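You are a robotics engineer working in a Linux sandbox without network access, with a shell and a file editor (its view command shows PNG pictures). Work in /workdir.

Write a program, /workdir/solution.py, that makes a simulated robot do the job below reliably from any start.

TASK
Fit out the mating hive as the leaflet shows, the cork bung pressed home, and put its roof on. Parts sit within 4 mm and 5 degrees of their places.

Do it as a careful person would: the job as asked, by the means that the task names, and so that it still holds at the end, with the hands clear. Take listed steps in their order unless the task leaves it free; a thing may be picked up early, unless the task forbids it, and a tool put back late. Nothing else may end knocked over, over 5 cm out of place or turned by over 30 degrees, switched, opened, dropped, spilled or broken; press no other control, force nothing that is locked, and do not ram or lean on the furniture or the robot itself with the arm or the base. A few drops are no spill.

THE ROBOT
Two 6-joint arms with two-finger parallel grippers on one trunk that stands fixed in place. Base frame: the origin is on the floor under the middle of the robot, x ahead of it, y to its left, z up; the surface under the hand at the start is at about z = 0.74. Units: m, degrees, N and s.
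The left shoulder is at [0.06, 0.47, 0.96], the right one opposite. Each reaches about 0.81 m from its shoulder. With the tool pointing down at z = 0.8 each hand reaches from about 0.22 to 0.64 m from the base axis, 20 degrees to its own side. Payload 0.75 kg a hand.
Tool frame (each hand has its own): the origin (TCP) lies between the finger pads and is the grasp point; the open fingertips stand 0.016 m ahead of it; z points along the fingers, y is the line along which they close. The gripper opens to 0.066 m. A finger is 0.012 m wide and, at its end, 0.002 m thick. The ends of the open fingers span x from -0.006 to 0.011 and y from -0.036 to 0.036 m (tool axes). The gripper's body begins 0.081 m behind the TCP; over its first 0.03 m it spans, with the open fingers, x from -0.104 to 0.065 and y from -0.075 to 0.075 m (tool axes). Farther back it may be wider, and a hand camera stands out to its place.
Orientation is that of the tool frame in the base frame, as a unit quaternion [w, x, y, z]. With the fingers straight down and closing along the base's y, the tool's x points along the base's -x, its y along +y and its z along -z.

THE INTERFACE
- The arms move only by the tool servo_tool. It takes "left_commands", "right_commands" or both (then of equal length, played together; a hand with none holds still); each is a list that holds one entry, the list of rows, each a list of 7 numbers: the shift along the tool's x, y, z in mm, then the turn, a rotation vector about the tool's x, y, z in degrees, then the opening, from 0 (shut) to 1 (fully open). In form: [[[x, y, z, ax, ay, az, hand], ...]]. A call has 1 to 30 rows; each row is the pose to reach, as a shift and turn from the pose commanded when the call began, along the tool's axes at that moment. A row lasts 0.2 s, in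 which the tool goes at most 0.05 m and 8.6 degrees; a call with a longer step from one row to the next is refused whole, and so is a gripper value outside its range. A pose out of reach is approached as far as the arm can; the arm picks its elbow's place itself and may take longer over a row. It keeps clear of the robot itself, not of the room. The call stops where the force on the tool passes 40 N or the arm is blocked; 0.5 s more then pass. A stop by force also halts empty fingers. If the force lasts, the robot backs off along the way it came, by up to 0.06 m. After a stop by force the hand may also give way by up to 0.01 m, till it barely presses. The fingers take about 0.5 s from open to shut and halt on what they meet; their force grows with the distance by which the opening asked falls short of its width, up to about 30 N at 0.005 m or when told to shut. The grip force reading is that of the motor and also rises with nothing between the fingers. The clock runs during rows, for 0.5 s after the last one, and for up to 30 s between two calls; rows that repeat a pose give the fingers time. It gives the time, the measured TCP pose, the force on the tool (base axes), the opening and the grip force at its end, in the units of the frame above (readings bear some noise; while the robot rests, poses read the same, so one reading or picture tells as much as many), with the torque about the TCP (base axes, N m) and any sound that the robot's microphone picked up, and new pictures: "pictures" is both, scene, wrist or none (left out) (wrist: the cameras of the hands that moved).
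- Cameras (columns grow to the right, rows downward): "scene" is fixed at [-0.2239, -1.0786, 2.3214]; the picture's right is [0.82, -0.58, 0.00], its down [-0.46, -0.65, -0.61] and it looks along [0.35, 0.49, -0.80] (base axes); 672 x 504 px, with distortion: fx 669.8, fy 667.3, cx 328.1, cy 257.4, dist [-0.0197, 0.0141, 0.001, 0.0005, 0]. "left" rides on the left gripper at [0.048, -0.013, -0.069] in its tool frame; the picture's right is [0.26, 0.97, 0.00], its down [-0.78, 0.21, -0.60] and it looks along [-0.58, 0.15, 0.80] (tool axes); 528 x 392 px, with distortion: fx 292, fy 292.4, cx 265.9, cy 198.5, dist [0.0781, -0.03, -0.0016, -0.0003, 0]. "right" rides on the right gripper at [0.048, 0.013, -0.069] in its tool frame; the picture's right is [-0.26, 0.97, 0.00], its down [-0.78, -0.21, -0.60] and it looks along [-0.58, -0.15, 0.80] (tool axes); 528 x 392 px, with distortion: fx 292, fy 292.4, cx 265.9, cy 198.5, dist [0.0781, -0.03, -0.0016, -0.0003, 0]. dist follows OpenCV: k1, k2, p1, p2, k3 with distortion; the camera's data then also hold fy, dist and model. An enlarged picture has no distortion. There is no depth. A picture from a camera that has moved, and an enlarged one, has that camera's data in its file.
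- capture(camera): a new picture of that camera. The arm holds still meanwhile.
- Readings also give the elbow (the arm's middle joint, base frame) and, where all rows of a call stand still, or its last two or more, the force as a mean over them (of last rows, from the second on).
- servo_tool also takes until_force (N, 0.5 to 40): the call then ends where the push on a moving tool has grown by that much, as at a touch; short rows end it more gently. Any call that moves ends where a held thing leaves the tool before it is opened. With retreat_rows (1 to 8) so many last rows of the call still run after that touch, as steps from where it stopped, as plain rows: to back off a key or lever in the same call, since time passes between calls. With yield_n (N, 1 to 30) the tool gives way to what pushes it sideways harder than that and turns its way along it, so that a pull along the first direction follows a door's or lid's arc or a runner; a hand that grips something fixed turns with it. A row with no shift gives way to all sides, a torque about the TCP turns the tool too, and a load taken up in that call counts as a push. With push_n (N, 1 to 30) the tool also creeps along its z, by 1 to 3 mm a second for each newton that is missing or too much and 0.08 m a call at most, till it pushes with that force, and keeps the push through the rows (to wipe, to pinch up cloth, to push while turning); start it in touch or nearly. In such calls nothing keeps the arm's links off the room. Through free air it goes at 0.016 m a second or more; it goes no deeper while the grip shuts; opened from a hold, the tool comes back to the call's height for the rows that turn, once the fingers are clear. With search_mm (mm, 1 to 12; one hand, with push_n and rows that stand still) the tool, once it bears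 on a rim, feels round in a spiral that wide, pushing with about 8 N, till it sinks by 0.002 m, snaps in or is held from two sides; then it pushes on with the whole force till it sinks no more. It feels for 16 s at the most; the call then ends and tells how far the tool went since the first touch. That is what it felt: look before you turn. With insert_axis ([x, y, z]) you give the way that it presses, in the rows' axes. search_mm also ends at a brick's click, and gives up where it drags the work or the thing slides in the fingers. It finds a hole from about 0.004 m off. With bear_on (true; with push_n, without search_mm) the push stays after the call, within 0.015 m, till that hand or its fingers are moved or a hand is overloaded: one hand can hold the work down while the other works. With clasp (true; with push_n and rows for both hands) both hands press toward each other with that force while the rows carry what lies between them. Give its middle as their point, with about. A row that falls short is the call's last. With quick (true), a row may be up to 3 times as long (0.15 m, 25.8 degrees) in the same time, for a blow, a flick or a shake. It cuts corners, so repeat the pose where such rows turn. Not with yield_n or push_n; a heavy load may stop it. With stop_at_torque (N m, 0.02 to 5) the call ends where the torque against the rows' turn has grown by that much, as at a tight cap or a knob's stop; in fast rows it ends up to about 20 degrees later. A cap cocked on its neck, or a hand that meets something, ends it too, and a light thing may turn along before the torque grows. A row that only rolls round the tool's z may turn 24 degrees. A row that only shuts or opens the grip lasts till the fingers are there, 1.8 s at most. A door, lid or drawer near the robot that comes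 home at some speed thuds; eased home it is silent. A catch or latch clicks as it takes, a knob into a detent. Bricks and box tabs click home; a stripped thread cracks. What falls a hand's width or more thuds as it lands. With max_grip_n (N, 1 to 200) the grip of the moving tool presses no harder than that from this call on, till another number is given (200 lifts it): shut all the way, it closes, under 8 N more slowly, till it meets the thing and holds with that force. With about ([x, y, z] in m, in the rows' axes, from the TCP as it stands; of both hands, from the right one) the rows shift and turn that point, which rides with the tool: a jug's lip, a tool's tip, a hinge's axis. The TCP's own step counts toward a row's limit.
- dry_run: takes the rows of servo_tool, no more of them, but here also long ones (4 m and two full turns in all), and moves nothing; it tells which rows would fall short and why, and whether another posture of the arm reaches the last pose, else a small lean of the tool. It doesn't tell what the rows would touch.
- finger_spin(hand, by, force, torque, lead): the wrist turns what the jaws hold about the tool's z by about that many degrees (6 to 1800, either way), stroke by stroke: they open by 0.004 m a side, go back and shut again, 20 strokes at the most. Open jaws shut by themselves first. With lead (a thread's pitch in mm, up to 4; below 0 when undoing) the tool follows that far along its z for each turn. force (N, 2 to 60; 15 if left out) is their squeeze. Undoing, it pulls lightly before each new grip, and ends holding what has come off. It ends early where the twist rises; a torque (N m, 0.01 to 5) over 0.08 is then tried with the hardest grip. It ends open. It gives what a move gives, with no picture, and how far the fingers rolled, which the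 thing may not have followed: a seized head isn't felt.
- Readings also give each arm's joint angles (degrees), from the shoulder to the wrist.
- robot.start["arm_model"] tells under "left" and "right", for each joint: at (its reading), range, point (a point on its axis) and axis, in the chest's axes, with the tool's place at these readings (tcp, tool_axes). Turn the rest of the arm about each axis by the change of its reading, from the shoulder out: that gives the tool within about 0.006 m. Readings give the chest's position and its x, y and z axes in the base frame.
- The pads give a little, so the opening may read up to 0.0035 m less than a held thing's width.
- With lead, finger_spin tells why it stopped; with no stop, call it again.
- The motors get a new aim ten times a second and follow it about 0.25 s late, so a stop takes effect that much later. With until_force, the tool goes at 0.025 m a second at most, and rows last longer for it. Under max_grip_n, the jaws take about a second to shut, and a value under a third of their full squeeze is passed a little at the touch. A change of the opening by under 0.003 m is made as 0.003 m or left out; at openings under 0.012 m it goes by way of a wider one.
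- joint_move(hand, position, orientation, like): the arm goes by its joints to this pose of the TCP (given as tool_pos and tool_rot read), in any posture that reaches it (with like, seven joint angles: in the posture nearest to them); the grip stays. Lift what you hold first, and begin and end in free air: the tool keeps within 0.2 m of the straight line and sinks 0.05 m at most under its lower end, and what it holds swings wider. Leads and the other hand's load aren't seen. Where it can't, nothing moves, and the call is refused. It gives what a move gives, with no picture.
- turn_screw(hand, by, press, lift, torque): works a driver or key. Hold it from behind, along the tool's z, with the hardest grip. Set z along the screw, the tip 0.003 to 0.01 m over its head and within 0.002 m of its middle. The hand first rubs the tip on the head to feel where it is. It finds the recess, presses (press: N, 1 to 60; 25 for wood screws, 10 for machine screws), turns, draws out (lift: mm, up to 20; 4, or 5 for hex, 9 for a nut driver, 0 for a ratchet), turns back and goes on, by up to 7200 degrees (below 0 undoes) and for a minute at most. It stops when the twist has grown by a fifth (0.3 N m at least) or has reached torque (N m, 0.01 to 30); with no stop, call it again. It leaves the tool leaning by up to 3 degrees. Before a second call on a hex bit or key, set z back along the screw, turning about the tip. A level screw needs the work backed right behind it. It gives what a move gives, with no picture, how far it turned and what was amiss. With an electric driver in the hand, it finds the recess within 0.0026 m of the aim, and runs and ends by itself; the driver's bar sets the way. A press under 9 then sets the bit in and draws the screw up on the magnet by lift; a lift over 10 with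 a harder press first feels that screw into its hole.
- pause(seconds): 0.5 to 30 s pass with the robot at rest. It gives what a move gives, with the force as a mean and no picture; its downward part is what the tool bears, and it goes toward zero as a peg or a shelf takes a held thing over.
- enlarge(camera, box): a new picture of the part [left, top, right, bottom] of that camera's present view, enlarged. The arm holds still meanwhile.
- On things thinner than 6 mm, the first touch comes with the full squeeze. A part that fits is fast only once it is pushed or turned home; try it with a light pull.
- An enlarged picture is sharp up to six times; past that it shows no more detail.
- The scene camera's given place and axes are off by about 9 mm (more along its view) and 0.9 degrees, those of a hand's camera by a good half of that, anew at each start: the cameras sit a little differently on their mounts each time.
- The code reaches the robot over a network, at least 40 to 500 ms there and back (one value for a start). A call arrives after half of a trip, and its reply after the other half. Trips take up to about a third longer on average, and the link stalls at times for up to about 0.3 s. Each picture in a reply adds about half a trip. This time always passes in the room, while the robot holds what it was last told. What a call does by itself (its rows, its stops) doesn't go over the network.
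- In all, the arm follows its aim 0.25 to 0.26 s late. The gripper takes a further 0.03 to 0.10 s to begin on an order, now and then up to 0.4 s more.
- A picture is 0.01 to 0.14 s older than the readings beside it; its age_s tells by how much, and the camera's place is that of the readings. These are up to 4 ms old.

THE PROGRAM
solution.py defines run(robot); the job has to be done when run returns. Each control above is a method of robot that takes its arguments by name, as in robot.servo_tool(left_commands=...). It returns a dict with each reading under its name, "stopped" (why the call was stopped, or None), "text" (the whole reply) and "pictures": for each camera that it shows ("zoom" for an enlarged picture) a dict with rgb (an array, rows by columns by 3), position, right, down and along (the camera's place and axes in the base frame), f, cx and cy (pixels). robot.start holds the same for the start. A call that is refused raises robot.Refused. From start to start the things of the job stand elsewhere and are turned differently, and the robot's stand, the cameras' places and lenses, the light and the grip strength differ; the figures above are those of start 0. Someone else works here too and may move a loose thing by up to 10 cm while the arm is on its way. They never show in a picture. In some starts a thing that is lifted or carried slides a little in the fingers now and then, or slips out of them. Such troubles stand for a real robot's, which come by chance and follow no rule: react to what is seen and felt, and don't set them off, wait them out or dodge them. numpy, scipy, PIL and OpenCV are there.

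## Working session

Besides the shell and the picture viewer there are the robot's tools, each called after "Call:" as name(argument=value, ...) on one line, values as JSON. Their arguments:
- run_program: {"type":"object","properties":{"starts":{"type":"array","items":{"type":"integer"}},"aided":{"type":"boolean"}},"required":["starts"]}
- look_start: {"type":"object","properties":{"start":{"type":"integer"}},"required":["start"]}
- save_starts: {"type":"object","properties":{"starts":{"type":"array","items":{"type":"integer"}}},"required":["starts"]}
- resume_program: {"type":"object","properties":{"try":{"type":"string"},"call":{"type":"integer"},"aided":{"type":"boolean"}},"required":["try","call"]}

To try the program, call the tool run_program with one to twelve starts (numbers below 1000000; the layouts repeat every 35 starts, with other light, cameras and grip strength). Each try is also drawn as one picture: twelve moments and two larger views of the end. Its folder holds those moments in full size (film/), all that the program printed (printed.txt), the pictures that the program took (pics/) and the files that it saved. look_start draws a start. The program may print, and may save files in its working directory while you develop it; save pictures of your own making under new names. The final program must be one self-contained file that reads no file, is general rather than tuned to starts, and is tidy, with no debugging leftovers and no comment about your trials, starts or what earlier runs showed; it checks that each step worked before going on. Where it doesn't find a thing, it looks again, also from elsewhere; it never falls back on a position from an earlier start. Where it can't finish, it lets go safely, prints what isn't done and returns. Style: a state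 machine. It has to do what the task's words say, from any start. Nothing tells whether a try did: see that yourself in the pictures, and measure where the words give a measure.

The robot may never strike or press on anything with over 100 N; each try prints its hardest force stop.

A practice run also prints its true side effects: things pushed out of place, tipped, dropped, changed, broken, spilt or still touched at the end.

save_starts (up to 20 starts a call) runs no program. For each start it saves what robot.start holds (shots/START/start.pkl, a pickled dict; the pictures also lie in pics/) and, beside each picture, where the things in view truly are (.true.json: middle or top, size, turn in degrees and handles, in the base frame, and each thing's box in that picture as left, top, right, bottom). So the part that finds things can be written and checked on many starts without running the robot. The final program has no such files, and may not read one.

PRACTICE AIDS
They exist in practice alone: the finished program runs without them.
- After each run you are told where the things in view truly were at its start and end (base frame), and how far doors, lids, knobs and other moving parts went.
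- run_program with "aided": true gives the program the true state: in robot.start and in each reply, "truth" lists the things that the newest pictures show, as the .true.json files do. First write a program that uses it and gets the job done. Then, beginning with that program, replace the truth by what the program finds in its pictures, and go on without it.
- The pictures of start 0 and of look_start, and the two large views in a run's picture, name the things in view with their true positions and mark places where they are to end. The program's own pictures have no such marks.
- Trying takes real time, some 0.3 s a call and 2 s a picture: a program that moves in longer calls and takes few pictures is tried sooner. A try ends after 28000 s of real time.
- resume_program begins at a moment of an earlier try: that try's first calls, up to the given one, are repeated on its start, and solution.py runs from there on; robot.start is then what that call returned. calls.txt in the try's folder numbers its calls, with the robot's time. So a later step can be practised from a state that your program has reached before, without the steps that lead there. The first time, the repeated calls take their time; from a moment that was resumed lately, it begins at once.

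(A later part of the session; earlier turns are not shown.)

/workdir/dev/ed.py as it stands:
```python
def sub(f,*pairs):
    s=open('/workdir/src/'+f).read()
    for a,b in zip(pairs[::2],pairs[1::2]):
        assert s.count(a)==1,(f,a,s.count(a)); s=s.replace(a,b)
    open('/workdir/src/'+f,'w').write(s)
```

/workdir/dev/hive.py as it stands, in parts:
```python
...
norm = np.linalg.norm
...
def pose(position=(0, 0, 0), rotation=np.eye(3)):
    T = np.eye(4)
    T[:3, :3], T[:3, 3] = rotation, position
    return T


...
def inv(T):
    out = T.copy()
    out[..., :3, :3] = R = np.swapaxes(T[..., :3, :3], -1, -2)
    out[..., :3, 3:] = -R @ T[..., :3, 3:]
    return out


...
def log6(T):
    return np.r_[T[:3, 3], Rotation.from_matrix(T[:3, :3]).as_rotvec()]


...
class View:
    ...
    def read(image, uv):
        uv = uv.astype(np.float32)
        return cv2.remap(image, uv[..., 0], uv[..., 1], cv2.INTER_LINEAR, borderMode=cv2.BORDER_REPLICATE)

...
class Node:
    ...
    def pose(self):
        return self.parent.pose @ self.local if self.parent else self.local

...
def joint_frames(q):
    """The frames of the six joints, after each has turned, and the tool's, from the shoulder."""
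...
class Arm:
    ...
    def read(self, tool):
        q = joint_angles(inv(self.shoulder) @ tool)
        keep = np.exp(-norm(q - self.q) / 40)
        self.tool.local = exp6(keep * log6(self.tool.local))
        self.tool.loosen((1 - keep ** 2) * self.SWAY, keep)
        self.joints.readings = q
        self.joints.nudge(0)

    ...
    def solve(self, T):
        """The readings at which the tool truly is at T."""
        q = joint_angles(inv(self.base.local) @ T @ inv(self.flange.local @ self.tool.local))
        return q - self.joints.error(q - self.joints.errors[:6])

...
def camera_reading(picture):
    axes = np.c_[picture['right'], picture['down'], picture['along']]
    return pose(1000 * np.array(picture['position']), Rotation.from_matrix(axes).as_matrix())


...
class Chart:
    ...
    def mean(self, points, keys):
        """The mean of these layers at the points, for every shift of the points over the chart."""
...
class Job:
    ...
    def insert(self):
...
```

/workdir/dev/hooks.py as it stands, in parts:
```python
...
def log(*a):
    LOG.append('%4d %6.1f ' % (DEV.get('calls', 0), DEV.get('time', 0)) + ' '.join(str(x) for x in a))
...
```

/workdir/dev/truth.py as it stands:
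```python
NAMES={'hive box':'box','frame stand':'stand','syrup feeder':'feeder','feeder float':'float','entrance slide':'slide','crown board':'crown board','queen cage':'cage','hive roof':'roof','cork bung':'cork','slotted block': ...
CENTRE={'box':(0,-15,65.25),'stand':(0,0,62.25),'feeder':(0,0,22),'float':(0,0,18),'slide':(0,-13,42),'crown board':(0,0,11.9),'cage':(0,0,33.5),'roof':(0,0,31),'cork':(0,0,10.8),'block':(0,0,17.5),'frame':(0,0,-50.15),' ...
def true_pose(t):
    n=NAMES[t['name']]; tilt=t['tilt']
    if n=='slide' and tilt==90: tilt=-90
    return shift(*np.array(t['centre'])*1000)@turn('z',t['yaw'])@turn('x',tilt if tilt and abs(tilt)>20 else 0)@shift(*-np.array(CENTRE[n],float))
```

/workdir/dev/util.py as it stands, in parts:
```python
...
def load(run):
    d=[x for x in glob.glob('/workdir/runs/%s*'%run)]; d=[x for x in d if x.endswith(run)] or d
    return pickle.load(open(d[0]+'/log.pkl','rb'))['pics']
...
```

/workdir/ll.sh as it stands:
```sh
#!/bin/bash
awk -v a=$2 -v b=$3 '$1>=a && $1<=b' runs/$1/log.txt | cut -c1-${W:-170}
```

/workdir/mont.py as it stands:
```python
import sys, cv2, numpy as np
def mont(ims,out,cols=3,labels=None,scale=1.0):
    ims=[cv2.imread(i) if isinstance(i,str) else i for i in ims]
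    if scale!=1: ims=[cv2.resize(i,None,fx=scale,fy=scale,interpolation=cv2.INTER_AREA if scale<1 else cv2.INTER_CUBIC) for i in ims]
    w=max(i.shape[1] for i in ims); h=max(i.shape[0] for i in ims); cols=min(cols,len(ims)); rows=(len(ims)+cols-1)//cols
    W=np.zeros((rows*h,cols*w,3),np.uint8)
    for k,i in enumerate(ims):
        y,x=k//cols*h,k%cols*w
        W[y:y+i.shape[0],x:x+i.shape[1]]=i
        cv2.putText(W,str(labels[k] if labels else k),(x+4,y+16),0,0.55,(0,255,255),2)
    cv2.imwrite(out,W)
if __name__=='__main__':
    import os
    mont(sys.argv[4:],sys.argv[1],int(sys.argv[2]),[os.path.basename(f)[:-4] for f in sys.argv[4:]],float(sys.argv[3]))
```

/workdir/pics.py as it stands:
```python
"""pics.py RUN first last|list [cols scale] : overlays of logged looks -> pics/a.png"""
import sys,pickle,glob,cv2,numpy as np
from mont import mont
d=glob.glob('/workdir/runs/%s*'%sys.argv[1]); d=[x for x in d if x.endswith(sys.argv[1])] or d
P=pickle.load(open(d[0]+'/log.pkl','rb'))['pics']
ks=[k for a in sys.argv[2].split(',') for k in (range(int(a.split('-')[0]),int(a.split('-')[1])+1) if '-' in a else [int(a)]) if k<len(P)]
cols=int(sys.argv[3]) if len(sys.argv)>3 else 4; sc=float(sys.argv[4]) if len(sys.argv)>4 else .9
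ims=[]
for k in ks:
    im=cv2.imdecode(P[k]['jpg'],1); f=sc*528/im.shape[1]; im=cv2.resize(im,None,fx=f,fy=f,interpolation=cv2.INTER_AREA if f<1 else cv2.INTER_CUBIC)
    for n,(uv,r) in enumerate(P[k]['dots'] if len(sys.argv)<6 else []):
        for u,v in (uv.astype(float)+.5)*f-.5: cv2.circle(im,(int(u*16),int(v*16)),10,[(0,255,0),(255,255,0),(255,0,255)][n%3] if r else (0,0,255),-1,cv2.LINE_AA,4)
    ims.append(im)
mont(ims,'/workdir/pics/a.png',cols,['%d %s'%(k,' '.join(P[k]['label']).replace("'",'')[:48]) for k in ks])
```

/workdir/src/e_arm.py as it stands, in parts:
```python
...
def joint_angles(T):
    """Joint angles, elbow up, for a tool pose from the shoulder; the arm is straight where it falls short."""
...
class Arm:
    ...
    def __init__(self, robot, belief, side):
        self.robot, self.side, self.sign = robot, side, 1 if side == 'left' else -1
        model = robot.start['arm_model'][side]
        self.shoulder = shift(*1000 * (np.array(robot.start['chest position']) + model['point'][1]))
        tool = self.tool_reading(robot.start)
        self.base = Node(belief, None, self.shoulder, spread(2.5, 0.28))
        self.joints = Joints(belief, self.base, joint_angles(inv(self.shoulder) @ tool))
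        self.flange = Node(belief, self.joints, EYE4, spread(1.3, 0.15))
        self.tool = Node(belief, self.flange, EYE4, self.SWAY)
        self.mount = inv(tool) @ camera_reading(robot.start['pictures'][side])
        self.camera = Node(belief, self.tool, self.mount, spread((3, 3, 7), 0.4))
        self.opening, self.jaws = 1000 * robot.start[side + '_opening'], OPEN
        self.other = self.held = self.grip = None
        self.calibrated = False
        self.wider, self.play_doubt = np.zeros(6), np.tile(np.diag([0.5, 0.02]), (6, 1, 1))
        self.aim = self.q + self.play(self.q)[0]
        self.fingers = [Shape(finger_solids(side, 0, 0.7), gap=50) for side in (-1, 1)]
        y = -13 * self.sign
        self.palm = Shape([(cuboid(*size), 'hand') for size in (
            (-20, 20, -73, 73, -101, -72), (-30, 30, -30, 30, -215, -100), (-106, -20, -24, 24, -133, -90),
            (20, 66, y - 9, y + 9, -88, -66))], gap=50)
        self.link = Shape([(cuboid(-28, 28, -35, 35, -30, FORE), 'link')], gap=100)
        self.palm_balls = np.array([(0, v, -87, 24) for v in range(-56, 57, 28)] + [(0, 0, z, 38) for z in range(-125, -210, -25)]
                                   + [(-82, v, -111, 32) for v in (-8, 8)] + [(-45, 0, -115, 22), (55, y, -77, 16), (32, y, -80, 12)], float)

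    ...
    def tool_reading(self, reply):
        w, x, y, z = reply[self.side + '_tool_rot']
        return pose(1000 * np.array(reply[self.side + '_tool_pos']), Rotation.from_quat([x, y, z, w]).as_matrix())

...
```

```bash
cd /workdir && ./ll.sh 015_start81 590 720 | grep  "lower\|gate\|==\|RELE\|PLAN" | cut -c1-130 | awk '{$2="";print}' | uniq | head -40;  ./ll.sh 015_start81 600 622 | grep pic | cut -c1-150; ./ll.sh 015_start77 440 500 | grep  "lower\|gate\|==\|RELE\|PLAN" | cut -c1-130 | awk '{$2="";print}' | uniq | head -20
```

```text
598  lower -1.0 height 6.2 at [-0.6 -2. 5. -0.6 -0.2 0.2]
600  gate 6.0 False height 5.5 at [-1.9 -4.6 5.1 0.2 0.1 0.1] (5.8s)
608  lower -1.0 height 6.2 at [ 2.2 -1.1 4.6 -0.6 -0.5 -0. ]
610  gate 6.0 False height 7.1 at [ 2.5 -1.9 3.6 -0.5 -1.7 -0.1] (4.9s)
615  lower -1.0 height 5.2 at [ 4.3 -0.7 3.5 -0.6 -0.6 -0.4]
617  gate 6.0 False height 6.8 at [ 4.3 -2.3 3.3 -0.6 -1.6 -0.2] (4.9s)
635  lower -1.0 height 3.8 at [-1.7 -0.3 3.4 0.1 0.2 0. ]
637  gate 6.0 False height 6.7 at [-2.5 -1.7 5.3 0.2 0.7 0.1] (6.0s)
647  lower -1.0 height 6.8 at [ 0.3 -1.8 5.9 -0.7 0.1 0.2]
649  gate 6.0 False height 7.5 at [-0.4 -3.7 5.3 -1.9 -0. -0. ] (3.9s)
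655  lower -1.0 height 3.8 at [ 0.3 -1.5 3.4 -0.3 0. -0.2]
657  gate 6.0 False height 5.8 at [-0.1 -3.7 4.7 -0.6 -0.2 -0.1] (3.6s)
664  lower -1.0 height 2.2 at [-1.2 -0.8 1.9 -0.2 0.1 -0. ]
666  gate 6.0 False height 4.0 at [-1.2 -2.1 2.3 -1.2 -0.2 -0.2] (3.4s)
666  == recover crown board Stuck('the crown board does not go in')
667  PLAN crown board 7.6 L21>stand L24>box
667  == carry crown board
668  == insert crown board
672  lower -1.5 height 1.2 at [-0. -0.2 0.5 -0.6 0. 0. ]
672  == release crown board
677  RELEASED crown board off [-0.2 0.5 0.4 -0.1 -0.2 0.2] TRUE [-1. -0.1 0.8] tilt 0 yaw 0
677  PLAN crown board 1.5 L24>box
677  == reach crown board
679  == grasp crown board
686  == carry crown board
688  == insert crown board
694  lower -1.0 height 1.3 at [ 0.6 -1. 1. 0.2 -0.1 0. ]
696  gate 6.0 True height 1.6 at [-0.2 -2.5 0.9 -0.5 -0. -0. ] (4.4s)
696  == release crown board
702  RELEASED crown board off [ 0.5 -1.1 0.3 -0.1 -0.1 -0. ] TRUE [ 1. -0.9 0.7] tilt 0 yaw 0 (2.2s)
702  PLAN cork 0.7 R12>crown board
702  == reach cork
704  == grasp cork
717  == carry cork
720  == insert cork
 600 1245.3   pic 183 left box None len 80 moved [0. 0. 0. 0. 0. 0.] vs truth [-1.2 -4.1  0.3] tilt 0/0
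 600 1245.3   pic 183 left crown board True 0.67/7 0.67/0 len 382 moved [ 0.1  0.2 -0.2  0.   0.   0.1] vs truth [-3.1 -5.2  1.6] tilt 3/0
 602 1249.2   pic 184 right box True 0.75/2 0.75/0 len 1906 moved [ 0.   0.2 -0.1  0.  -0.   0. ] vs truth [-1.2 -4.   0.3] tilt 0/0
 602 1249.2   pic 184 right crown board True 0.75/14 0.78/0 len 1193 moved [ 0.2 -0.2  0.2 -0.6 -0.1  0. ] vs truth [-2.2 -4.2  1.3] tilt 3/1
 603 1249.2   pic 185 left box None len 40 moved [0. 0. 0. 0. 0. 0.] vs truth [-1.2 -4.   0.3] tilt 0/0
 603 1249.2   pic 185 left crown board True 0.73/11 0.73/0 len 380 moved [ 0.1  0.2 -0.2  0.  -0.   0. ] vs truth [-2.3 -5.5  1.1] tilt 3/1
 609 1258.6   pic 186 right box True 0.76/1 0.75/0 len 1990 moved [ 0.   0.1 -0.  -0.   0.   0. ] vs truth [-1.2 -4.   0.3] tilt 0/0
 609 1258.6   pic 186 right crown board True 0.81/9 0.81/1 len 1183 moved [ 0.4  0.5 -1.2  0.2 -1.1 -0. ] vs truth [-1.7 -4.4 -0. ] tilt 2/2
 610 1258.6   pic 187 left box True 0.75/3 0.73/0 len 207 moved [-0.7  0.5  0.1  0.1  0.1 -0.1] vs truth [-1.2 -4.   0.3] tilt 0/0
 610 1258.6   pic 187 left crown board True 0.76/11 0.76/0 len 395 moved [ 0.1  0.1 -0.1  0.  -0.   0.1] vs truth [-2.6 -5.6  0.1] tilt 2/2
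 612 1263.2   pic 188 right box True 0.72/0 0.72/0 len 2074 moved [ 0.1  0.1  0.1 -0.  -0.   0. ] vs truth [-1.2 -4.   0.3] tilt 0/0
 612 1263.2   pic 188 right crown board True 0.76/2 0.77/0 len 1182 moved [ 0.1 -0.2  0.2  0.2 -0.   0. ] vs truth [-1.6 -4.4  0.1] tilt 1/0
 613 1263.2   pic 189 left box None len 0 moved [0. 0. 0. 0. 0. 0.] vs truth [-1.2 -4.   0.3] tilt 0/0
 613 1263.2   pic 189 left crown board True 0.76/11 0.76/0 len 395 moved [ 0.   0.1 -0.1 -0.  -0.   0. ] vs truth [-2.5 -5.9  0.4] tilt 1/0
 616 1268.6   pic 190 right box True 0.75/1 0.75/0 len 2034 moved [ 0.1  0.1 -0.  -0.   0.   0. ] vs truth [-1.2 -4.   0.3] tilt 0/0
 616 1268.6   pic 190 right crown board True 0.77/6 0.77/0 len 1186 moved [ 0.4 -0.2 -0.2  0.1 -1.   0.2] vs truth [-1.7 -4.2 -0.2] tilt 2/2
 617 1268.6   pic 191 left box True 0.77/0 0.75/1 len 203 moved [-0.   0.2 -0.1  0.  -0.   0. ] vs truth [-1.2 -4.   0.3] tilt 0/0
 617 1268.6   pic 191 left crown board True 0.79/15 0.79/0 len 388 moved [ 0.1  0.1 -0.1  0.  -0.   0.1] vs truth [-1.8 -5.6 -0.2] tilt 2/2
 620 1274.6   pic 192 right box True 0.72/0 0.72/0 len 1845 moved [-0. -0. -0. -0. -0.  0.] vs truth [-1.2 -4.   0.3] tilt 0/0
 620 1274.6   pic 192 right crown board True 0.76/4 0.75/0 len 1185 moved [-0.   0.1  0.4  0.2 -0.1  0.1] vs truth [-2.  -3.8  0.1] tilt 1/1
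 621 1274.6   pic 193 left box None len 0 moved [0. 0. 0. 0. 0. 0.] vs truth [-1.2 -4.   0.3] tilt 0/0
 621 1274.6   pic 193 left crown board True 0.77/12 0.77/0 len 386 moved [ 0.   0.1 -0.  -0.  -0.   0. ] vs truth [-2.6 -4.9  0. ] tilt 1/1
448  == carry crown board
452  == insert crown board
468  lower -1.0 height 3.7 at [ 1.5 -0.7 2.4 -0.2 -0.6 0.1]
470  gate 6.0 False height 5.3 at [ 2.7 1.4 2.5 0.1 -1.5 0.3] (5.6s)
480  lower -1.0 height 3.8 at [ 0.9 -1. 3.1 -0.1 -0.3 0.1]
482  gate 6.0 False height 4.9 at [ 2.2 0.9 2.3 0.1 -1.4 -0. ] (3.7s)
492  lower -1.0 height 2.9 at [ 1. -0.3 2.8 -0. 0. 0.1]
494  gate 6.0 False height 5.5 at [ 2.3 1.6 2.5 0.2 -1.5 0.2] (2.9s)
```

```bash
cd /workdir && ./ll.sh 015_start81 560 650 | grep  "settle\|swing\|lower\|PLAN\|in hand" | cut -c1-130 | awk '{$2="";print}' | uniq | head -40; python3 pics.py 015_start81 182,183,186,187 2 1.5
```

```text
561  lower -1.5 height 0.3 at [ 1.7 -0.4 0.3 -0. -0. -0.1]
566  PLAN crown board 1.6 L24>box
568  swing left off [-0.1 -0. 0.3 0. 0. 0.1]
571  settle left miss 1.4
573  settle left miss 0.8
577  in hand [-0.7 0. -0.2 -0. -0.1 -0. ]
578  swing right off [ 0.4 0.2 0.4 -0.2 -0.3 0.2]
579  swing left off [ 0. 0.9 -1.2 0. 0.6 -0.2]
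580  swing right off [ 0.1 0.1 0.1 -0.3 0. 0.6]
582  settle left miss 1.6
589  settle left miss 1.1
597  settle left miss 0.7
598  lower -1.0 height 6.2 at [-0.6 -2. 5. -0.6 -0.2 0.2]
601  settle left miss 0.8
607  settle left miss 0.8
608  lower -1.0 height 6.2 at [ 2.2 -1.1 4.6 -0.6 -0.5 -0. ]
611  settle left miss 1.3
614  settle left miss 0.4
615  lower -1.0 height 5.2 at [ 4.3 -0.7 3.5 -0.6 -0.6 -0.4]
619  settle left miss 3.8
626  settle left miss 0.9
634  settle left miss 1.2
635  lower -1.0 height 3.8 at [-1.7 -0.3 3.4 0.1 0.2 0. ]
639  settle left miss 1.4
646  settle left miss 1.1
647  lower -1.0 height 6.8 at [ 0.3 -1.8 5.9 -0.7 0.1 0.2]
650  settle left miss 1.3
```

View /workdir/pics/a.png

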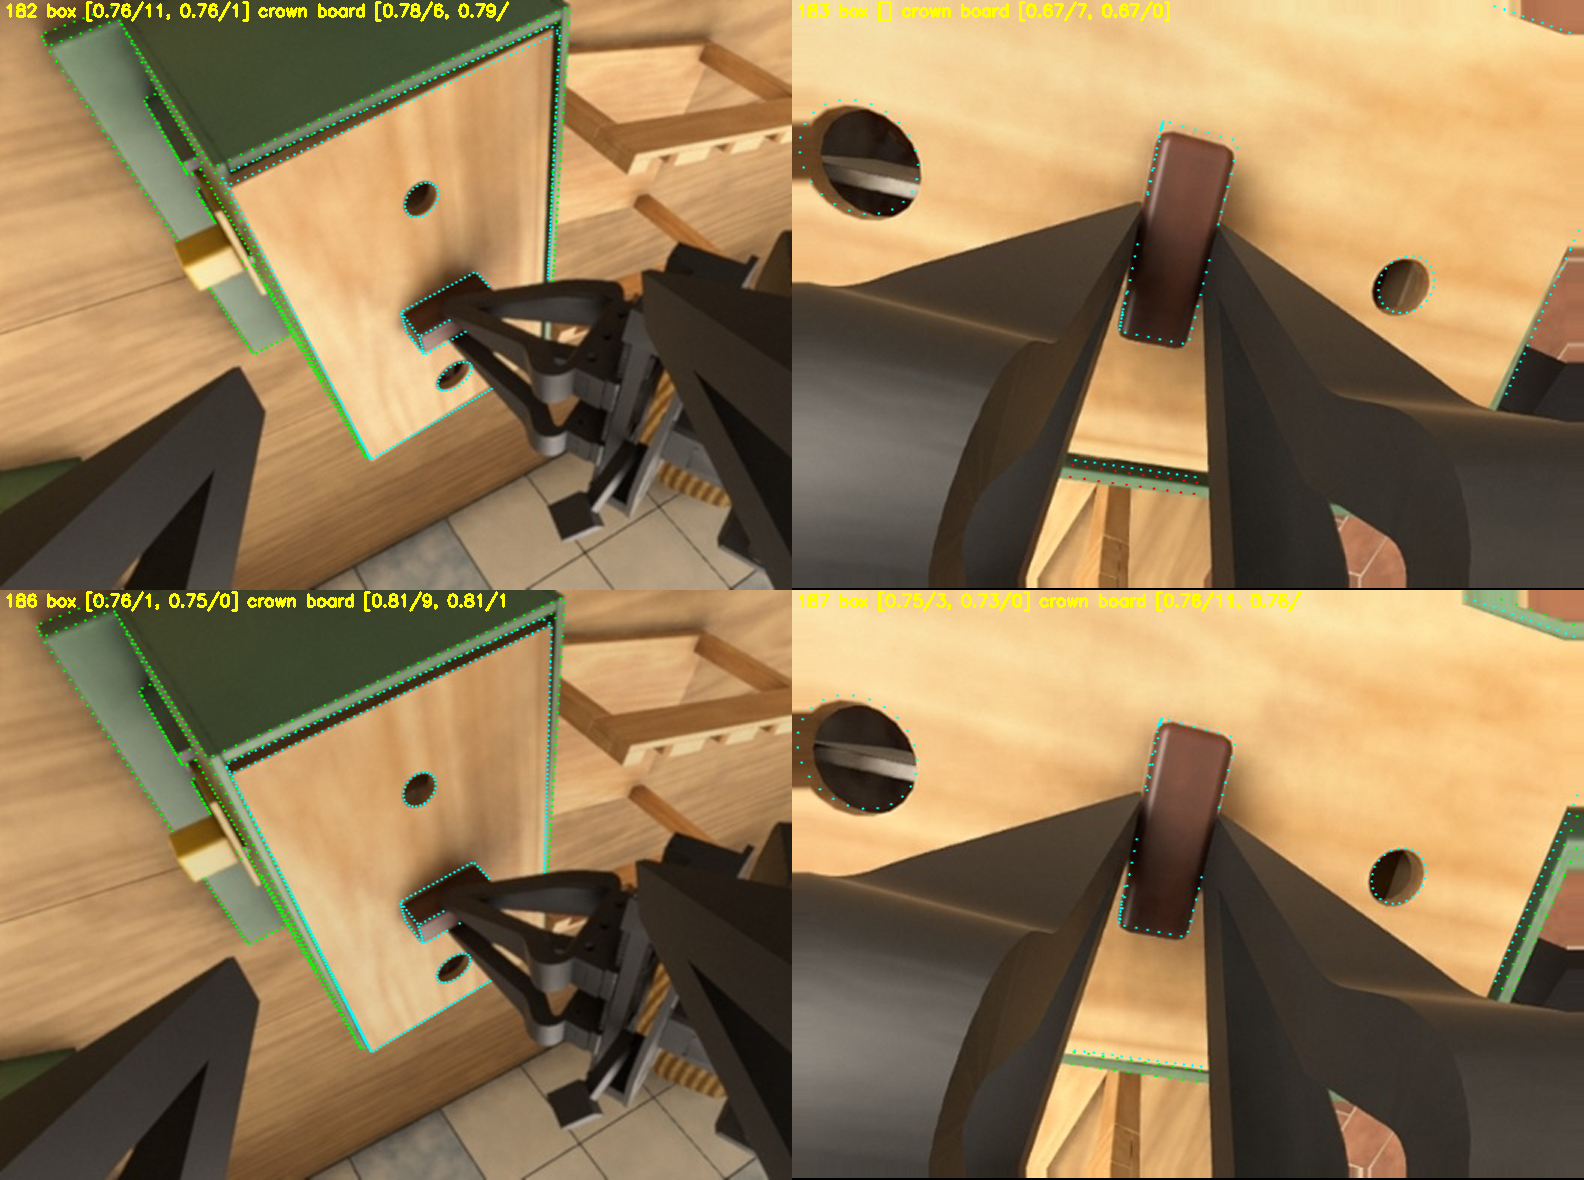

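```bash
cd /workdir/dev && cat > t_read.py <<'EOF'
from util import *
for run,ks in(('015_start70',(163,165,167,169,171,173,175)),('015_start81',(180,182,184,186,188,190,192))):
    P=load(run)
    for k in ks:
        a,b=P[k]['fits'][-1],P[k+1]['fits'][-1]; i=int(b['camera']=='right')
        qa,qb=a['arms'][i][0],b['arms'][i][0]; d=log6(inv(joint_frames(qa)[-1])@joint_frames(qb)[-1])
        print(run,k,b['camera'],'dq',qb-qa,'tool',d[:3],np.degrees(d[3:]))
for n in (0,1,2,3):
    s=pickle.load(open(f'/workdir/shots/{n}/start.pkl','rb'))
    for side in('left','right'):
        w,x,y,z=s[side+'_tool_rot']; T=pose(1000*np.array(s[side+'_tool_pos']),Rotation.from_quat([x,y,z,w]).as_matrix())
        M=inv(T)@camera_reading(s['pictures'][side]); print(n,side,M[:3,3],M[:3,2].round(3)*1000,s['pictures'][side]['position'])
EOF
python3 t_read.py; ls ../runs/015_start70/pics | head -5;  ls ../runs/015_start70/; head -c 600 ../runs/015_start70/calls.txt
```

```text
015_start70 163 right dq [-0.11  0.34 -0.39  0.09  0.16 -0.1 ] tool [-0.48 -1.39  0.53] [-0.13  0.01  0.04]
015_start70 165 right dq [-0.09  0.34 -0.41  0.01  0.19 -0.1 ] tool [-0.37 -1.45  0.44] [-0.1   0.06 -0.01]
015_start70 167 right dq [-0.09  0.44 -0.58 -0.07  0.23  0.1 ] tool [-0.7  -2.19  0.48] [-0.03  0.08  0.14]
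015_start70 169 right dq [-0.04  0.26 -0.39 -0.12  0.09  0.13] tool [-0.59 -1.7   0.12] [0.09 0.05 0.09]
015_start70 171 right dq [-0.1   0.27 -0.3   0.08  0.17 -0.14] tool [-0.17 -0.99  0.53] [-0.14  0.02 -0.01]
015_start70 173 right dq [-0.17  0.25 -0.5   0.11  0.19 -0.28] tool [-0.75 -2.22 -0.54] [ 0.02 -0.13 -0.09]
015_start70 175 right dq [-0.1   0.28 -0.5  -0.02  0.23 -0.09] tool [-0.69 -1.95 -0.31] [ 0.01 -0.   -0.03]
015_start81 180 left dq [-0.04  0.2  -0.48 -0.03  0.11 -0.11] tool [ 1.37 -0.   -0.24] [ 0.03  0.17 -0.04]
015_start81 182 left dq [-0.09  0.25 -0.35 -0.07  0.04 -0.03] tool [0.95 0.67 0.96] [-0.06  0.08  0.04]
015_start81 184 left dq [-0.06  0.18 -0.46 -0.06  0.16 -0.04] tool [ 1.43  0.34 -0.32] [-0.02  0.14  0.05]
015_start81 186 left dq [-0.05  0.13 -0.26 -0.12 -0.04  0.07] tool [1.26 0.42 0.17] [-0.04  0.2   0.1 ]
015_start81 188 left dq [-0.06  0.37 -0.74 -0.05  0.28 -0.02] tool [1.48 0.15 0.22] [-0.04  0.1   0.09]
015_start81 190 left dq [-0.04  0.25 -0.42 -0.16  0.05 -0.  ] tool [1.27 0.29 0.57] [-0.09  0.19  0.01]
015_start81 192 left dq [-0.13 -0.02 -0.1   0.07 -0.06 -0.19] tool [ 1.22  0.84 -0.38] [ 0.1   0.11 -0.01]
0 left [ 47.59 -12.99 -70.15] [-576.  153.  803.] [0.28 0.12 1.06]
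0 right [ 48.6   12.63 -70.21] [-576. -154.  803.] [ 0.25 -0.17  1.14]
1 left [ 48.02 -12.26 -69.97] [-576.  152.  803.] [0.23 0.08 1.14]
1 right [ 47.13  13.43 -69.93] [-578. -153.  802.] [ 0.26 -0.15  1.12]
2 left [ 48.16 -12.06 -69.97] [-578.  152.  802.] [0.3  0.05 1.06]
2 right [ 46.94  12.83 -70.13] [-577. -152.  802.] [ 0.29 -0.24  1.15]
3 left [ 48.42 -12.8  -70.24] [-576.  153.  803.] [0.28 0.11 1.06]
3 right [ 48.39  13.73 -70.12] [-577. -153.  803.] [ 0.29 -0.1   1.06]
000_left.json
000_left.png
000_right.json
000_right.png
000_scene.json
calls.txt
film
film.png
log.pkl
log.txt
pics
printed.txt
solution.py
1 6.1 s servo_tool
2 7.5 s servo_tool
3 7.6 s capture
4 8.3 s capture
5 14.5 s enlarge
6 18.0 s enlarge
7 22.9 s enlarge
8 29.6 s servo_tool
9 29.7 s capture
10 30.4 s capture
11 32.6 s enlarge
12 42.1 s servo_tool
13 42.2 s capture
14 47.8 s enlarge
15 55.5 s enlarge
16 56.0 s enlarge
17 59.0 s servo_tool
18 59.1 s capture
19 67.2 s enlarge
20 67.7 s enlarge
21 70.7 s servo_tool
22 70.8 s capture
23 74.4 s enlarge
24 77.3 s enlarge
25 81.3 s enlarge
26 86.1 s servo_tool
27 86.2 s capture
28 89.8 s enlarge
29 92.5 s servo_tool
30 92.6 s capture
31 99.0 s enlarge
32 100.2 s capture
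33 123.7 s s
```

```bash
cd /workdir/dev && python3 -c "
import pickle
s=pickle.load(open('/workdir/shots/0/start.pkl','rb'))
print({k:(list(v) if hasattr(v,'__len__') and k not in('model',) else v) for k,v in s['pictures']['left'].items() if k!='rgb'}); print(s['left_tool_pos'],s['left_tool_rot'],s['left_joint angles'] if 'left_joint angles' in s else s.keys())"
cat > t_read2.py <<'EOF'
from util import *
for d in sorted(glob.glob('/workdir/runs/015_start*')):
    P=pickle.load(open(d+'/log.pkl','rb'))['pics']; D={0:[],1:[]}
    for p,n in zip(P,P[1:]):
        if not(p['fits'] and n['fits']) or n['call']!=p['call']+1: continue
        a,b=p['fits'][-1],n['fits'][-1]
        if a['camera']==b['camera']: continue
        i=int(b['camera']=='right'); A,B=(joint_frames(f['arms'][i][0])[-1] for f in(a,b))
        if norm(B[:3,3]-A[:3,3])>0: D[i].append((B[:3,3]-A[:3,3],A[:3,:3]))
    for i,L in D.items():
        if len(L)<8: continue
        y=np.concatenate([l[0] for l in L]); X=np.vstack([np.c_[np.eye(3),l[1]] for l in L]); c=np.linalg.solve(X.T@X+.01*np.eye(6),X.T@y)
        print(d[-2:],'LR'[i],len(L),'rms %.2f'%np.sqrt((y**2).mean()),'base',c[:3],'tool',c[3:],'res',(y-X@c).reshape(-1,3).std(0))
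EOF
python3 t_read2.py
```

```text
{'position': [np.float64(0.2816), np.float64(0.1188), np.float64(1.0638)], 'right': [np.float64(-0.2551), np.float64(0.9668), np.float64(0.0106)], 'down': [np.float64(0.7798), np.float64(0.1991), np.float64(0.5935)], 'along': [np.float64(0.5718), np.float64(0.1597), np.float64(-0.8047)], 'f': 292.0, 'cx': 265.9, 'cy': 198.5, 'fy': 292.4, 'dist': [np.float64(0.0781), np.float64(-0.03), np.float64(-0.0016), np.float64(-0.0003), np.float64(0.0)], 'model': 'radial', 'age_s': 0.047}
[0.3288, 0.1324, 0.9935] [-0.003, 0.001, 1.0, 0.005] [51.5, 15.3, 0.0, 82.4, 0.0, 83.0, 51.4]
70 L 26 rms 0.74 base [-0.57  0.48  1.04] tool [-0.78 -0.49  1.09] res [0.17 0.2  0.38]
70 R 56 rms 1.21 base [0.53 1.08 0.69] tool [ 0.57 -0.98  0.72] res [0.3  0.2  0.82]
71 L 24 rms 0.64 base [-0.12 -0.65  0.78] tool [0.18 0.64 0.42] res [0.19 0.11 0.16]
71 R 114 rms 1.22 base [-1.19  0.01  0.31] tool [-0.94 -0.21  0.78] res [0.32 0.23 0.48]
72 L 12 rms 0.64 base [-0.07  0.36  0.49] tool [-0.68 -0.55  0.37] res [0.17 0.16 0.15]
72 R 73 rms 1.16 base [-1.04 -1.33  0.59] tool [3.26 0.93 0.46] res [0.3  0.19 0.69]
73 L 33 rms 0.79 base [0.31 0.59 0.55] tool [ 0.21 -0.62  0.52] res [0.21 0.21 0.44]
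73 R 34 rms 1.29 base [ 1.04 -0.43  0.75] tool [1.27 0.52 0.91] res [0.22 0.23 0.46]
75 L 23 rms 0.70 base [ 0.3  -0.67  0.65] tool [-0.    0.52  0.66] res [0.14 0.16 0.18]
75 R 119 rms 1.16 base [-1.22 -0.46  0.72] tool [-1.17  0.43  0.96] res [0.23 0.23 0.45]
76 R 9 rms 1.28 base [-0.44 -1.07  0.98] tool [-0.54  1.06  0.87] res [0.34 0.19 0.67]
77 L 14 rms 0.54 base [-0.79  0.56  1.19] tool [-0.44 -0.01  1.2 ] res [0.12 0.16 0.27]
77 R 61 rms 0.91 base [-0.29  0.83  0.02] tool [-0.22 -0.94  0.36] res [0.26 0.19 0.81]
78 L 13 rms 0.39 base [-0.43  0.44  0.55] tool [-0.02 -0.26  0.76] res [0.23 0.13 0.51]
78 R 28 rms 0.89 base [0.48 0.46 0.46] tool [ 0.56 -0.52  0.49] res [0.21 0.23 0.56]
79 L 17 rms 0.53 base [-0.35  0.59  0.84] tool [ 0.17 -0.41  1.12] res [0.12 0.17 0.22]
79 R 47 rms 0.77 base [0.74 0.02 0.17] tool [ 0.63 -0.01  0.68] res [0.27 0.18 0.79]
80 L 33 rms 0.45 base [0.49 0.32 0.85] tool [ 0.2  -0.16  0.74] res [0.16 0.16 0.56]
80 R 55 rms 1.26 base [ 0.27 -1.13  0.86] tool [0.5  1.33 1.34] res [0.2  0.22 0.4 ]
81 L 53 rms 0.79 base [ 0.29 -0.33  0.81] tool [0.6  0.6  0.88] res [0.2  0.19 0.6 ]
81 R 46 rms 1.15 base [-0.92 -0.37  0.53] tool [-1.12  0.48  0.87] res [0.24 0.23 0.64]
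```

```bash
cd /workdir/dev && cat > t_read3.py <<'EOF'
from util import *
for d in ('/workdir/runs/015_start70','/workdir/runs/015_start79'):
    P=pickle.load(open(d+'/log.pkl','rb'))['pics']; L=[]; log=open(d+'/log.txt').read().split('\n')
    for p,n in zip(P,P[1:]):
        if not(p['fits'] and n['fits']) or n['call']!=p['call']+1: continue
        a,b=p['fits'][-1],n['fits'][-1]
        if a['camera']==b['camera'] or b['camera']!='right': continue
        A,B=(joint_frames(f['arms'][1][0])[-1] for f in(a,b))
        ev=[l.split()[2] for l in log if l[:4].strip()==str(p['call']-1)]
        L.append((B[:3,3]-A[:3,3],A[:3,:3],p['call'],ev[-1:],b['name'],b['arms'][1][0]))
    y=np.concatenate([l[0] for l in L]); X=np.vstack([np.c_[np.eye(3),l[1]] for l in L]); c=np.linalg.solve(X.T@X+.01*np.eye(6),X.T@y); R=(y-X@c).reshape(-1,3)
    print(' | '.join('%d %s %s %.1f'%(l[2],l[4][:4],''.join(l[3])[:3],l[0][2]) for l,r in zip(L,R)))
EOF
python3 t_read3.py
```

```text
48 feed set 0.1 | 54 feed set 2.7 | 62 feed set 0.2 | 71 feed low -0.0 | 74 feed set 0.0 | 78 feed set 0.4 | 84 feed set 0.1 | 90 feed set 1.0 | 98 feed low -0.4 | 123 floa set 0.6 | 126 floa set 1.0 | 134 floa set 0.1 | 140 floa set 0.4 | 147 floa low -0.1 | 170 floa set -0.6 | 175 floa low -0.3 | 205 excl set -1.8 | 211 excl set 0.3 | 217 excl set -0.6 | 222 excl low -0.6 | 227 excl set 0.1 | 236 excl low -0.6 | 242 excl set -0.6 | 247 excl set 0.0 | 254 excl set -0.2 | 259 excl low -0.3 | 336 fram jaw -0.1 | 378 fram jaw -0.1 | 433 fram jaw 0.1 | 449 slid set 0.3 | 454 slid low 0.3 | 480 slid set -0.5 | 486 slid low -0.4 | 491 slid set -0.4 | 498 slid set -0.0 | 502 slid low -0.5 | 506 slid set 0.7 | 511 slid set 0.4 | 515 slid low -0.1 | 519 slid set 0.2 | 525 slid low -0.2 | 529 slid set -0.5 | 532 slid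 set 0.4 | 536 slid low -0.3 | 539 slid set 0.8 | 543 slid low -0.4 | 547 slid set -0.3 | 556 slid low -0.2 | 559 slid set 0.4 | 566 slid low -0.4 | 573 slid set -0.0 | 578 slid set 0.4 | 583 slid low -0.6 | 588 slid set 0.1 | 594 slid low -4.6 | 636 crow jaw -0.1
47 feed set -1.6 | 52 feed set 0.0 | 57 feed low -0.8 | 87 floa set 0.4 | 96 floa low -0.5 | 124 floa set -0.6 | 132 floa low -2.1 | 161 cork == 0.2 | 203 excl set 0.1 | 207 excl low -0.7 | 211 excl set -0.7 | 214 excl low -0.5 | 219 excl set -0.5 | 225 excl low -0.6 | 252 fram set -0.0 | 257 fram set 0.5 | 263 fram low 0.1 | 268 fram set 0.1 | 275 fram low 0.0 | 302 fram set -0.8 | 309 fram low -0.7 | 315 fram set -2.8 | 323 fram low -0.7 | 378 fram jaw -0.2 | 394 fram set -1.1 | 402 fram low -0.3 | 407 fram set -0.7 | 412 fram low -0.7 | 434 slid set 0.3 | 442 slid low 0.2 | 468 slid set -0.3 | 474 slid set -0.5 | 478 slid low -0.3 | 483 slid set -0.1 | 490 slid low -0.1 | 539 crow set 0.1 | 548 crow low 0.6 | 569 cork set -0.7 | 574 cork pus 0.0 | 597 cage set -0.6 | 606 cage set 0.2 | 610 cage low -4.5 | 637 roof set -0.4 | 647 roof set 0.8 | 654 roof low -0.3 | 657 roof set -0.4 | 663 roof low -0.7
```

Call:
save_starts(starts=[70,71,73,75,80,81])

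```text
shots/70: start.pkl, pics/000_scene.true.json, pics/000_right.true.json, pics/000_left.true.json
shots/71: start.pkl, pics/000_scene.true.json, pics/000_right.true.json, pics/000_left.true.json
shots/73: start.pkl, pics/000_scene.true.json, pics/000_right.true.json, pics/000_left.true.json
shots/75: start.pkl, pics/000_scene.true.json, pics/000_right.true.json, pics/000_left.true.json
shots/80: start.pkl, pics/000_scene.true.json, pics/000_right.true.json, pics/000_left.true.json
shots/81: start.pkl, pics/000_scene.true.json, pics/000_right.true.json, pics/000_left.true.json
```

```bash
cd /workdir/dev && cat > t_read4.py <<'EOF'
from util import *
from scipy.optimize import least_squares
for n in (70,71,73,75,80,81):
    d='/workdir/runs/015_start%d'%n; s=pickle.load(open(f'/workdir/shots/{n}/start.pkl','rb'))
    P=pickle.load(open(d+'/log.pkl','rb'))['pics']; D={0:[],1:[]}
    for p,nx in zip(P,P[1:]):
        if not(p['fits'] and nx['fits']) or nx['call']!=p['call']+1: continue
        a,b=p['fits'][-1],nx['fits'][-1]
        if a['camera']==b['camera']: continue
        i=int(b['camera']=='right'); A,B=(joint_frames(f['arms'][i][0])[-1] for f in(a,b))
        if norm(B[:3,3]-A[:3,3])>0: D[i].append((B[:3,3]-A[:3,3],A[:3,:3]))
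    for i,L in D.items():
        side=('left','right')[i]; w,x,y,z=s[side+'_tool_rot']; T=pose(1000*np.array(s[side+'_tool_pos']),Rotation.from_quat([x,y,z,w]).as_matrix()); M=inv(T)@camera_reading(s['pictures'][side])
        y=np.concatenate([l[0] for l in L]); X=np.vstack([np.c_[np.eye(3),l[1]] for l in L]); c=least_squares(lambda c:np.r_[X@c-y,.05*c,3*(c[:3]+T[:3,:3]@c[3:])],np.zeros(6),loss='soft_l1',f_scale=.3).x
        m=s['arm_model'][side]
        print(n,side[0],'start mount',M[:3,3],'-> true',M[:3,3]+c[3:],'base',c[:3],'shoulder',1000*(np.array(s['chest position'])+m['point'][1]),'chest',1000*np.array(s['chest position']))
print(s['arm_model']['left'])
EOF
python3 t_read4.py
```

```text
70 l start mount [ 48.5  -12.19 -70.24] -> true [ 47.77 -12.7  -69.05] base [-0.61  0.52  1.16] shoulder [ 60.  469.9 959.8] chest [ -0.   -0.1 959.8]
70 r start mount [ 47.33  13.73 -70.14] -> true [ 47.85  12.73 -69.38] base [0.51 1.03 0.72] shoulder [  60.  -470.1  959.8] chest [ -0.   -0.1 959.8]
71 l start mount [ 47.66 -13.2  -69.86] -> true [ 47.71 -12.62 -69.42] base [-0.04 -0.56  0.71] shoulder [ 60.1 469.9 959.8] chest [  0.1  -0.1 959.8]
71 r start mount [ 48.84  13.04 -70.12] -> true [ 47.86  12.86 -69.33] base [-1.19  0.04  0.28] shoulder [  60.1 -470.1  959.8] chest [  0.1  -0.1 959.8]
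73 l start mount [ 47.56 -12.04 -69.82] -> true [ 47.82 -12.65 -69.26] base [0.27 0.61 0.59] shoulder [ 60. 470. 960.] chest [ -0.  -0. 960.]
73 r start mount [ 46.66  12.2  -70.15] -> true [ 47.86  12.7  -69.35] base [ 1.11 -0.46  0.77] shoulder [  60. -470.  960.] chest [ -0.  -0. 960.]
75 l start mount [ 47.66 -13.3  -70.16] -> true [ 47.75 -12.72 -69.28] base [ 0.21 -0.59  0.87] shoulder [ 60.2 470.  960. ] chest [  0.2  -0.  960. ]
75 r start mount [ 49.01  12.37 -70.18] -> true [ 47.83  12.8  -69.24] base [-1.22 -0.45  0.71] shoulder [  60.2 -470.   960. ] chest [  0.2  -0.  960. ]
80 l start mount [ 47.54 -12.49 -69.95] -> true [ 47.82 -12.66 -69.34] base [0.48 0.21 0.74] shoulder [ 59.9 469.9 960. ] chest [ -0.1  -0.1 960. ]
80 r start mount [ 47.27  11.38 -70.59] -> true [ 47.74  12.68 -69.3 ] base [ 0.3  -1.16  0.86] shoulder [  59.9 -470.1  960. ] chest [ -0.1  -0.1 960. ]
81 l start mount [ 47.36 -13.2  -69.96] -> true [ 47.89 -12.59 -69.54] base [ 0.34 -0.56  0.42] shoulder [ 59.9 469.9 960. ] chest [ -0.1  -0.1 960. ]
81 r start mount [ 48.88  12.2  -70.23] -> true [ 47.82  12.65 -69.31] base [-0.97 -0.39  0.64] shoulder [  59.9 -470.1  960. ] chest [ -0.1  -0.1 960. ]
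{'at': [52.24, 19.0, 0.0, 76.87, 0.02, 84.85, 52.22], 'range': [[-175.0, 175.0], [-104.0, 70.0], [0.0, 0.0], [2.0, 178.0], [-175.0, 175.0], [-105.0, 126.0], [-175.0, 175.0]], 'point': [[0.06, 0.47, -0.048], [0.06, 0.47, 0.0], [0.06, 0.47, 0.0], [0.1543, 0.3483, 0.2643], [0.2761, 0.191, 0.2438], [0.337, 0.1123, 0.2336], [0.3362, 0.1134, 0.1289]], 'axis': [[0.0, 0.0, -1.0], [0.7906, 0.6123, 0.0], [0.0, 0.0, 0.0], [0.7906, 0.6123, 0.0], [-0.6091, 0.7865, 0.1023], [0.7906, 0.6123, -0.0004], [0.008, -0.0097, 0.9999]], 'slides': [False, False, False, False, False, False, False], 'tcp': [0.3355, 0.1143, 0.0339], 'tool_axes': [[-1.0, -0.0004, 0.0072], [-0.0003, 1.0, 0.0097], [-0.0072, 0.0097, -0.9999]]}
```

```bash
cd /workdir && cat > /tmp/e2.py <<'EOF'
import sys; sys.path.insert(0,'/workdir/dev')
from ed import sub
sub('e_arm.py',"""        tool = self.tool_reading(robot.start)
""","""        self.bias, camera = 0.0, camera_reading(robot.start['pictures'][side])
        tool = self.tool_reading(robot.start)
        self.mount = pose((47.8, -12.7 * self.sign, -69.3), tool[:3, :3].T @ camera[:3, :3])
        self.bias = (camera @ inv(self.mount) - tool)[:3, 3]    # between the pictures' data and the tool's readings
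""","joint_angles(inv(self.shoulder) @ tool))\n        self.flange","joint_angles(inv(self.shoulder) @ camera @ inv(self.mount)))\n        self.flange",
"""        self.mount = inv(tool) @ camera_reading(robot.start['pictures'][side])
""","","reply[self.side + '_tool_pos']), Rot","reply[self.side + '_tool_pos']) + self.bias, Rot")
EOF
python3 /tmp/e2.py; ./ll.sh 015_start81 905 940 | grep -v "settle" | cut -c1-220 | head -40; ./ll.sh 015_start73 28 40 | grep -v "settle\|PLAN" | cut -c1-150
```

```text
 905 1727.0     jaws right 66 -> 65.9 force 0.1 
 906 1727.0   pic 274 right box None len 0 moved [0. 0. 0. 0. 0. 0.] vs truth [-2.6 -3.8  0.4] tilt 0/0
 906 1727.0   pic 274 right roof True 0.79/8 0.79/1 len 636 moved [-1.2  0.1  2.7 -0.3 -0.2  0.1] vs truth [-2.8 -4.  -3.8] tilt 0/1
 907 1727.0   pic 275 left box True 0.77/0 0.78/0 len 323 moved [ 0.1 -0.   0.1 -0.  -0.   0. ] vs truth [-2.6 -3.8  0.4] tilt 0/0
 907 1727.0   pic 275 left roof True 0.73/6 0.74/0 len 1965 moved [ 1.1 -0.1  0.7  0.1  0.1 -0.1] vs truth [-1.8 -3.9 -3.2] tilt 0/0
 907 1727.0 RELEASED roof off [-0.1 -0.   2.7 -0.2 -0.2 -0. ] TRUE [-0.8  0.5  6.2] tilt 0 yaw 0 
 907 1727.0 PLAN roof 0.0 R0>box 
 907 1727.0 == reach roof 
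 908 1730.7     swing right off [-0.1  0.6 -0.3  0.  -0.2 -0.2] 
 909 1730.7   pic 276 right box None len 0 moved [0. 0. 0. 0. 0. 0.] vs truth [-2.5 -3.8  0.4] tilt 0/0
 909 1730.7   pic 276 right roof True 0.79/0 0.79/0 len 620 moved [-0.1 -0.  -0.  -0.  -0.  -0. ] vs truth [-1.8 -3.9 -3.2] tilt 0/0
 909 1730.7 == grasp roof 
 911 1733.1   pic 277 right roof True 0.76/1 0.77/0 len 532 moved [-0.2  0.2  0.2 -0.  -0.   0. ] vs truth [-1.9 -3.9 -3.2] tilt 0/0
 919 1744.8     jaws right 0 -> 15.7 force 32.7 
 921 1748.3 STOPPED servo_tool stopped in row 5 (right hand): the held thing left the tool; the commanded pose is now the measured one
 921 1748.3 TEXT stopped in row 5 (right hand): the held thing left the tool; the commanded pose is now the measured one
 921 1748.3 == recover roof Stopped('stopped in row 5 (right hand): the held thing left the tool; the commanded pose is now the measured one')
 921 1748.3 == seek roof 
 922 1751.7     swing left off [-0.3 -0.2 -0.1  0.5 -0.2 -0.4] 
 923 1751.7   pic 278 left box True 0.68/2 0.69/0 len 559 moved [ 0.7 -0.4  0.2 -0.  -0.1 -0. ] vs truth [-2.5 -3.8  0.4] tilt 0/0
 923 1751.7   pic 278 left roof True 0.74/0 0.74/0 len 1840 moved [ 0.5  0.5 -0.1 -0.1  0.1 -0.1] vs truth [-1.4 -3.3 -3.2] tilt 0/0
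 923 1751.7 PLAN roof 0.0 R0>box 
 923 1751.7 STAGE None 
 923 1751.7 PLAN roof 0.0 R0>box 
 923 1751.7 == reach roof 
 924 1755.1     swing right off [ 0.1 -0.1  0.7  0.1 -0.2 -0.2] 
 925 1755.1   pic 279 right box None len 0 moved [0. 0. 0. 0. 0. 0.] vs truth [-2.5 -3.8  0.4] tilt 0/0
 925 1755.1   pic 279 right roof True 0.78/2 0.78/0 len 616 moved [ 0.   0.6 -0.2  0.1  0.2  0. ] vs truth [-1.4 -3.1 -3.3] tilt 0/0
 925 1755.1 == grasp roof 
 927 1757.5   pic 280 right roof True 0.77/2 0.77/0 len 524 moved [-0.4 -0.   0.3  0.  -0.  -0. ] vs truth [-1.5 -3.1 -3.2] tilt 0/0
 932 1765.7     jaws right 0 -> 15.7 force 33.4 
 934 1769.6 STOPPED servo_tool stopped in row 6 (right hand): the held thing left the tool; the commanded pose is now the measured one
 934 1769.6 TEXT stopped in row 6 (right hand): the held thing left the tool; the commanded pose is now the measured one
 934 1769.6 == recover roof Stopped('stopped in row 6 (right hand): the held thing left the tool; the commanded pose is now the measured one')
 934 1769.6 == seek roof 
 935 1771.6     swing left off [-0.1 -0.5  0.3 -0.  -0.1  0.1] 
 936 1771.6   pic 281 left box True 0.69/1 0.69/1 len 567 moved [ 0.  -0.  -0.1  0.   0.  -0. ] vs truth [-2.5 -3.8  0.4] tilt 0/0
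 936 1771.6   pic 281 left roof True 0.74/0 0.74/0 len 1856 moved [ 1.1 -0.3  0.1 -0.  -0.1  0.6] vs truth [-1.4 -4.1 -3.1] tilt 0/0
 936 1771.6 PLAN roof 0.0 R0>box 
 936 1771.6 STAGE None 
  28   99.8   pic 22 left box True 0.57/2 0.57/2 len 3505 moved [ 0.3  0.2 -0.6  0.  -0.1  0. ] vs truth [ 1.7 -0.9  0.2] tilt 0/0
  28   99.8   pic 22 left block None len 0 moved [0. 0. 0. 0. 0. 0.] vs truth [ 1.3 -1.7  0.6] tilt 0/1
  28   99.8   pic 22 left feeder True 0.46/0 0.46/0 len 829 moved [-1.1 -0.5 -0.   0.  -0.1  1.4] vs truth [ 0.4 -1.7 -0.3] tilt 0/0
  28   99.8   pic 22 left crown board True 0.62/1 0.62/0 len 1229 moved [ 0.5  0.3  0.2  0.  -0.  -0.1] vs truth [ 0.8 -0.1 -0.1] tilt 0/0
  28   99.8   pic 22 left roof None len 0 moved [0. 0. 0. 0. 0. 0.] vs truth [ 2.3 -1.4 -0.1] tilt 0/0
  29   99.8   pic 23 left try stand 0.86 0.69 [479.4 216.1 802.9]
  29   99.8 FOUND stand [479.4 215.9 740.1] vs truth [ 1.4 -1.   0.4] tilt 0/0
  29   99.8 look_down [479.3 216.5 440.    0.    0. ] missing [] (8.0s)
  30   99.8 STAGE None (2.7s)
  30   99.8 == reach feeder 
  31  117.3     swing right off [-0.5 -0.2 -0.3  0.4 -0.3 -0.8] 
  32  117.3   pic 24 right feeder False 0.12/1 0.20/7 len 1041 moved [0. 0. 0. 0. 0. 0.] vs truth [-43.3  50.1  -0.3] tilt 0/0
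  32  117.3 == recover feeder Lost(feeder)
  33  120.5 == seek feeder 
  34  123.0     swing right off [ 0.1  0.1 -0.1 -0.2  0.1  0.5] 
  35  123.0   pic 25 right feeder False 0.22/19 0.21/10 len 1327 moved [0. 0. 0. 0. 0. 0.] vs truth [-42.8  51.    0. ] tilt 0/0
  36  127.9     swing right off [ 0.4  0.3 -0.3 -0.4  0.4  0.4] 
  37  127.9   pic 26 right box True 0.66/7 0.67/3 len 3940 moved [-0.3  0.2 -2.4 -0.  -0.4 -0.1] vs truth [ 1.2 -1.8  0.2] tilt 0/0
  37  127.9   pic 26 right stand None len 103 moved [0. 0. 0. 0. 0. 0.] vs truth [ 1.3 -1.8  0.4] tilt 0/0
  37  127.9   pic 26 right block True 0.63/1 0.63/0 len 1273 moved [-0.5 -0.6 -0.3  0.   0.   0. ] vs truth [-0.5 -2.4  0.5] tilt 0/1
  37  127.9   pic 26 right crown board None len 0 moved [0. 0. 0. 0. 0. 0.] vs truth [ 1.4 -1.3 -0.1] tilt 0/0
  37  127.9   pic 26 right roof None len 172 moved [0. 0. 0. 0. 0. 0.] vs truth [ 0.3 -3.  -0.1] tilt 0/1
  38  127.9   pic 27 right try feeder 0.86 0.78 [ 365.3 -171.8  762.1]
  38  127.9 FOUND feeder [ 365.4 -171.8  740. ] vs truth [ 0.5 -2.8  0. ] tilt 0/0
  38  127.9 look_down [ 321.6 -118.9  440.     0.     0. ] missing [] (3.6s)
  38  127.9 STAGE None (3.0s)
  38  127.9 == reach feeder 
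  39  139.8     swing right off [-0.1 -0.3 -0.2  0.   0.3  0.3] 
  40  139.8   pic 28 right feeder True 0.71/3 0.70/1 len 1050 moved [-1.2 -2.5  0.8 -0.1  0.4  0.1] vs truth [ 0.8 -2.8  0.1] tilt 0/0
  40  139.8 == grasp feeder 
```

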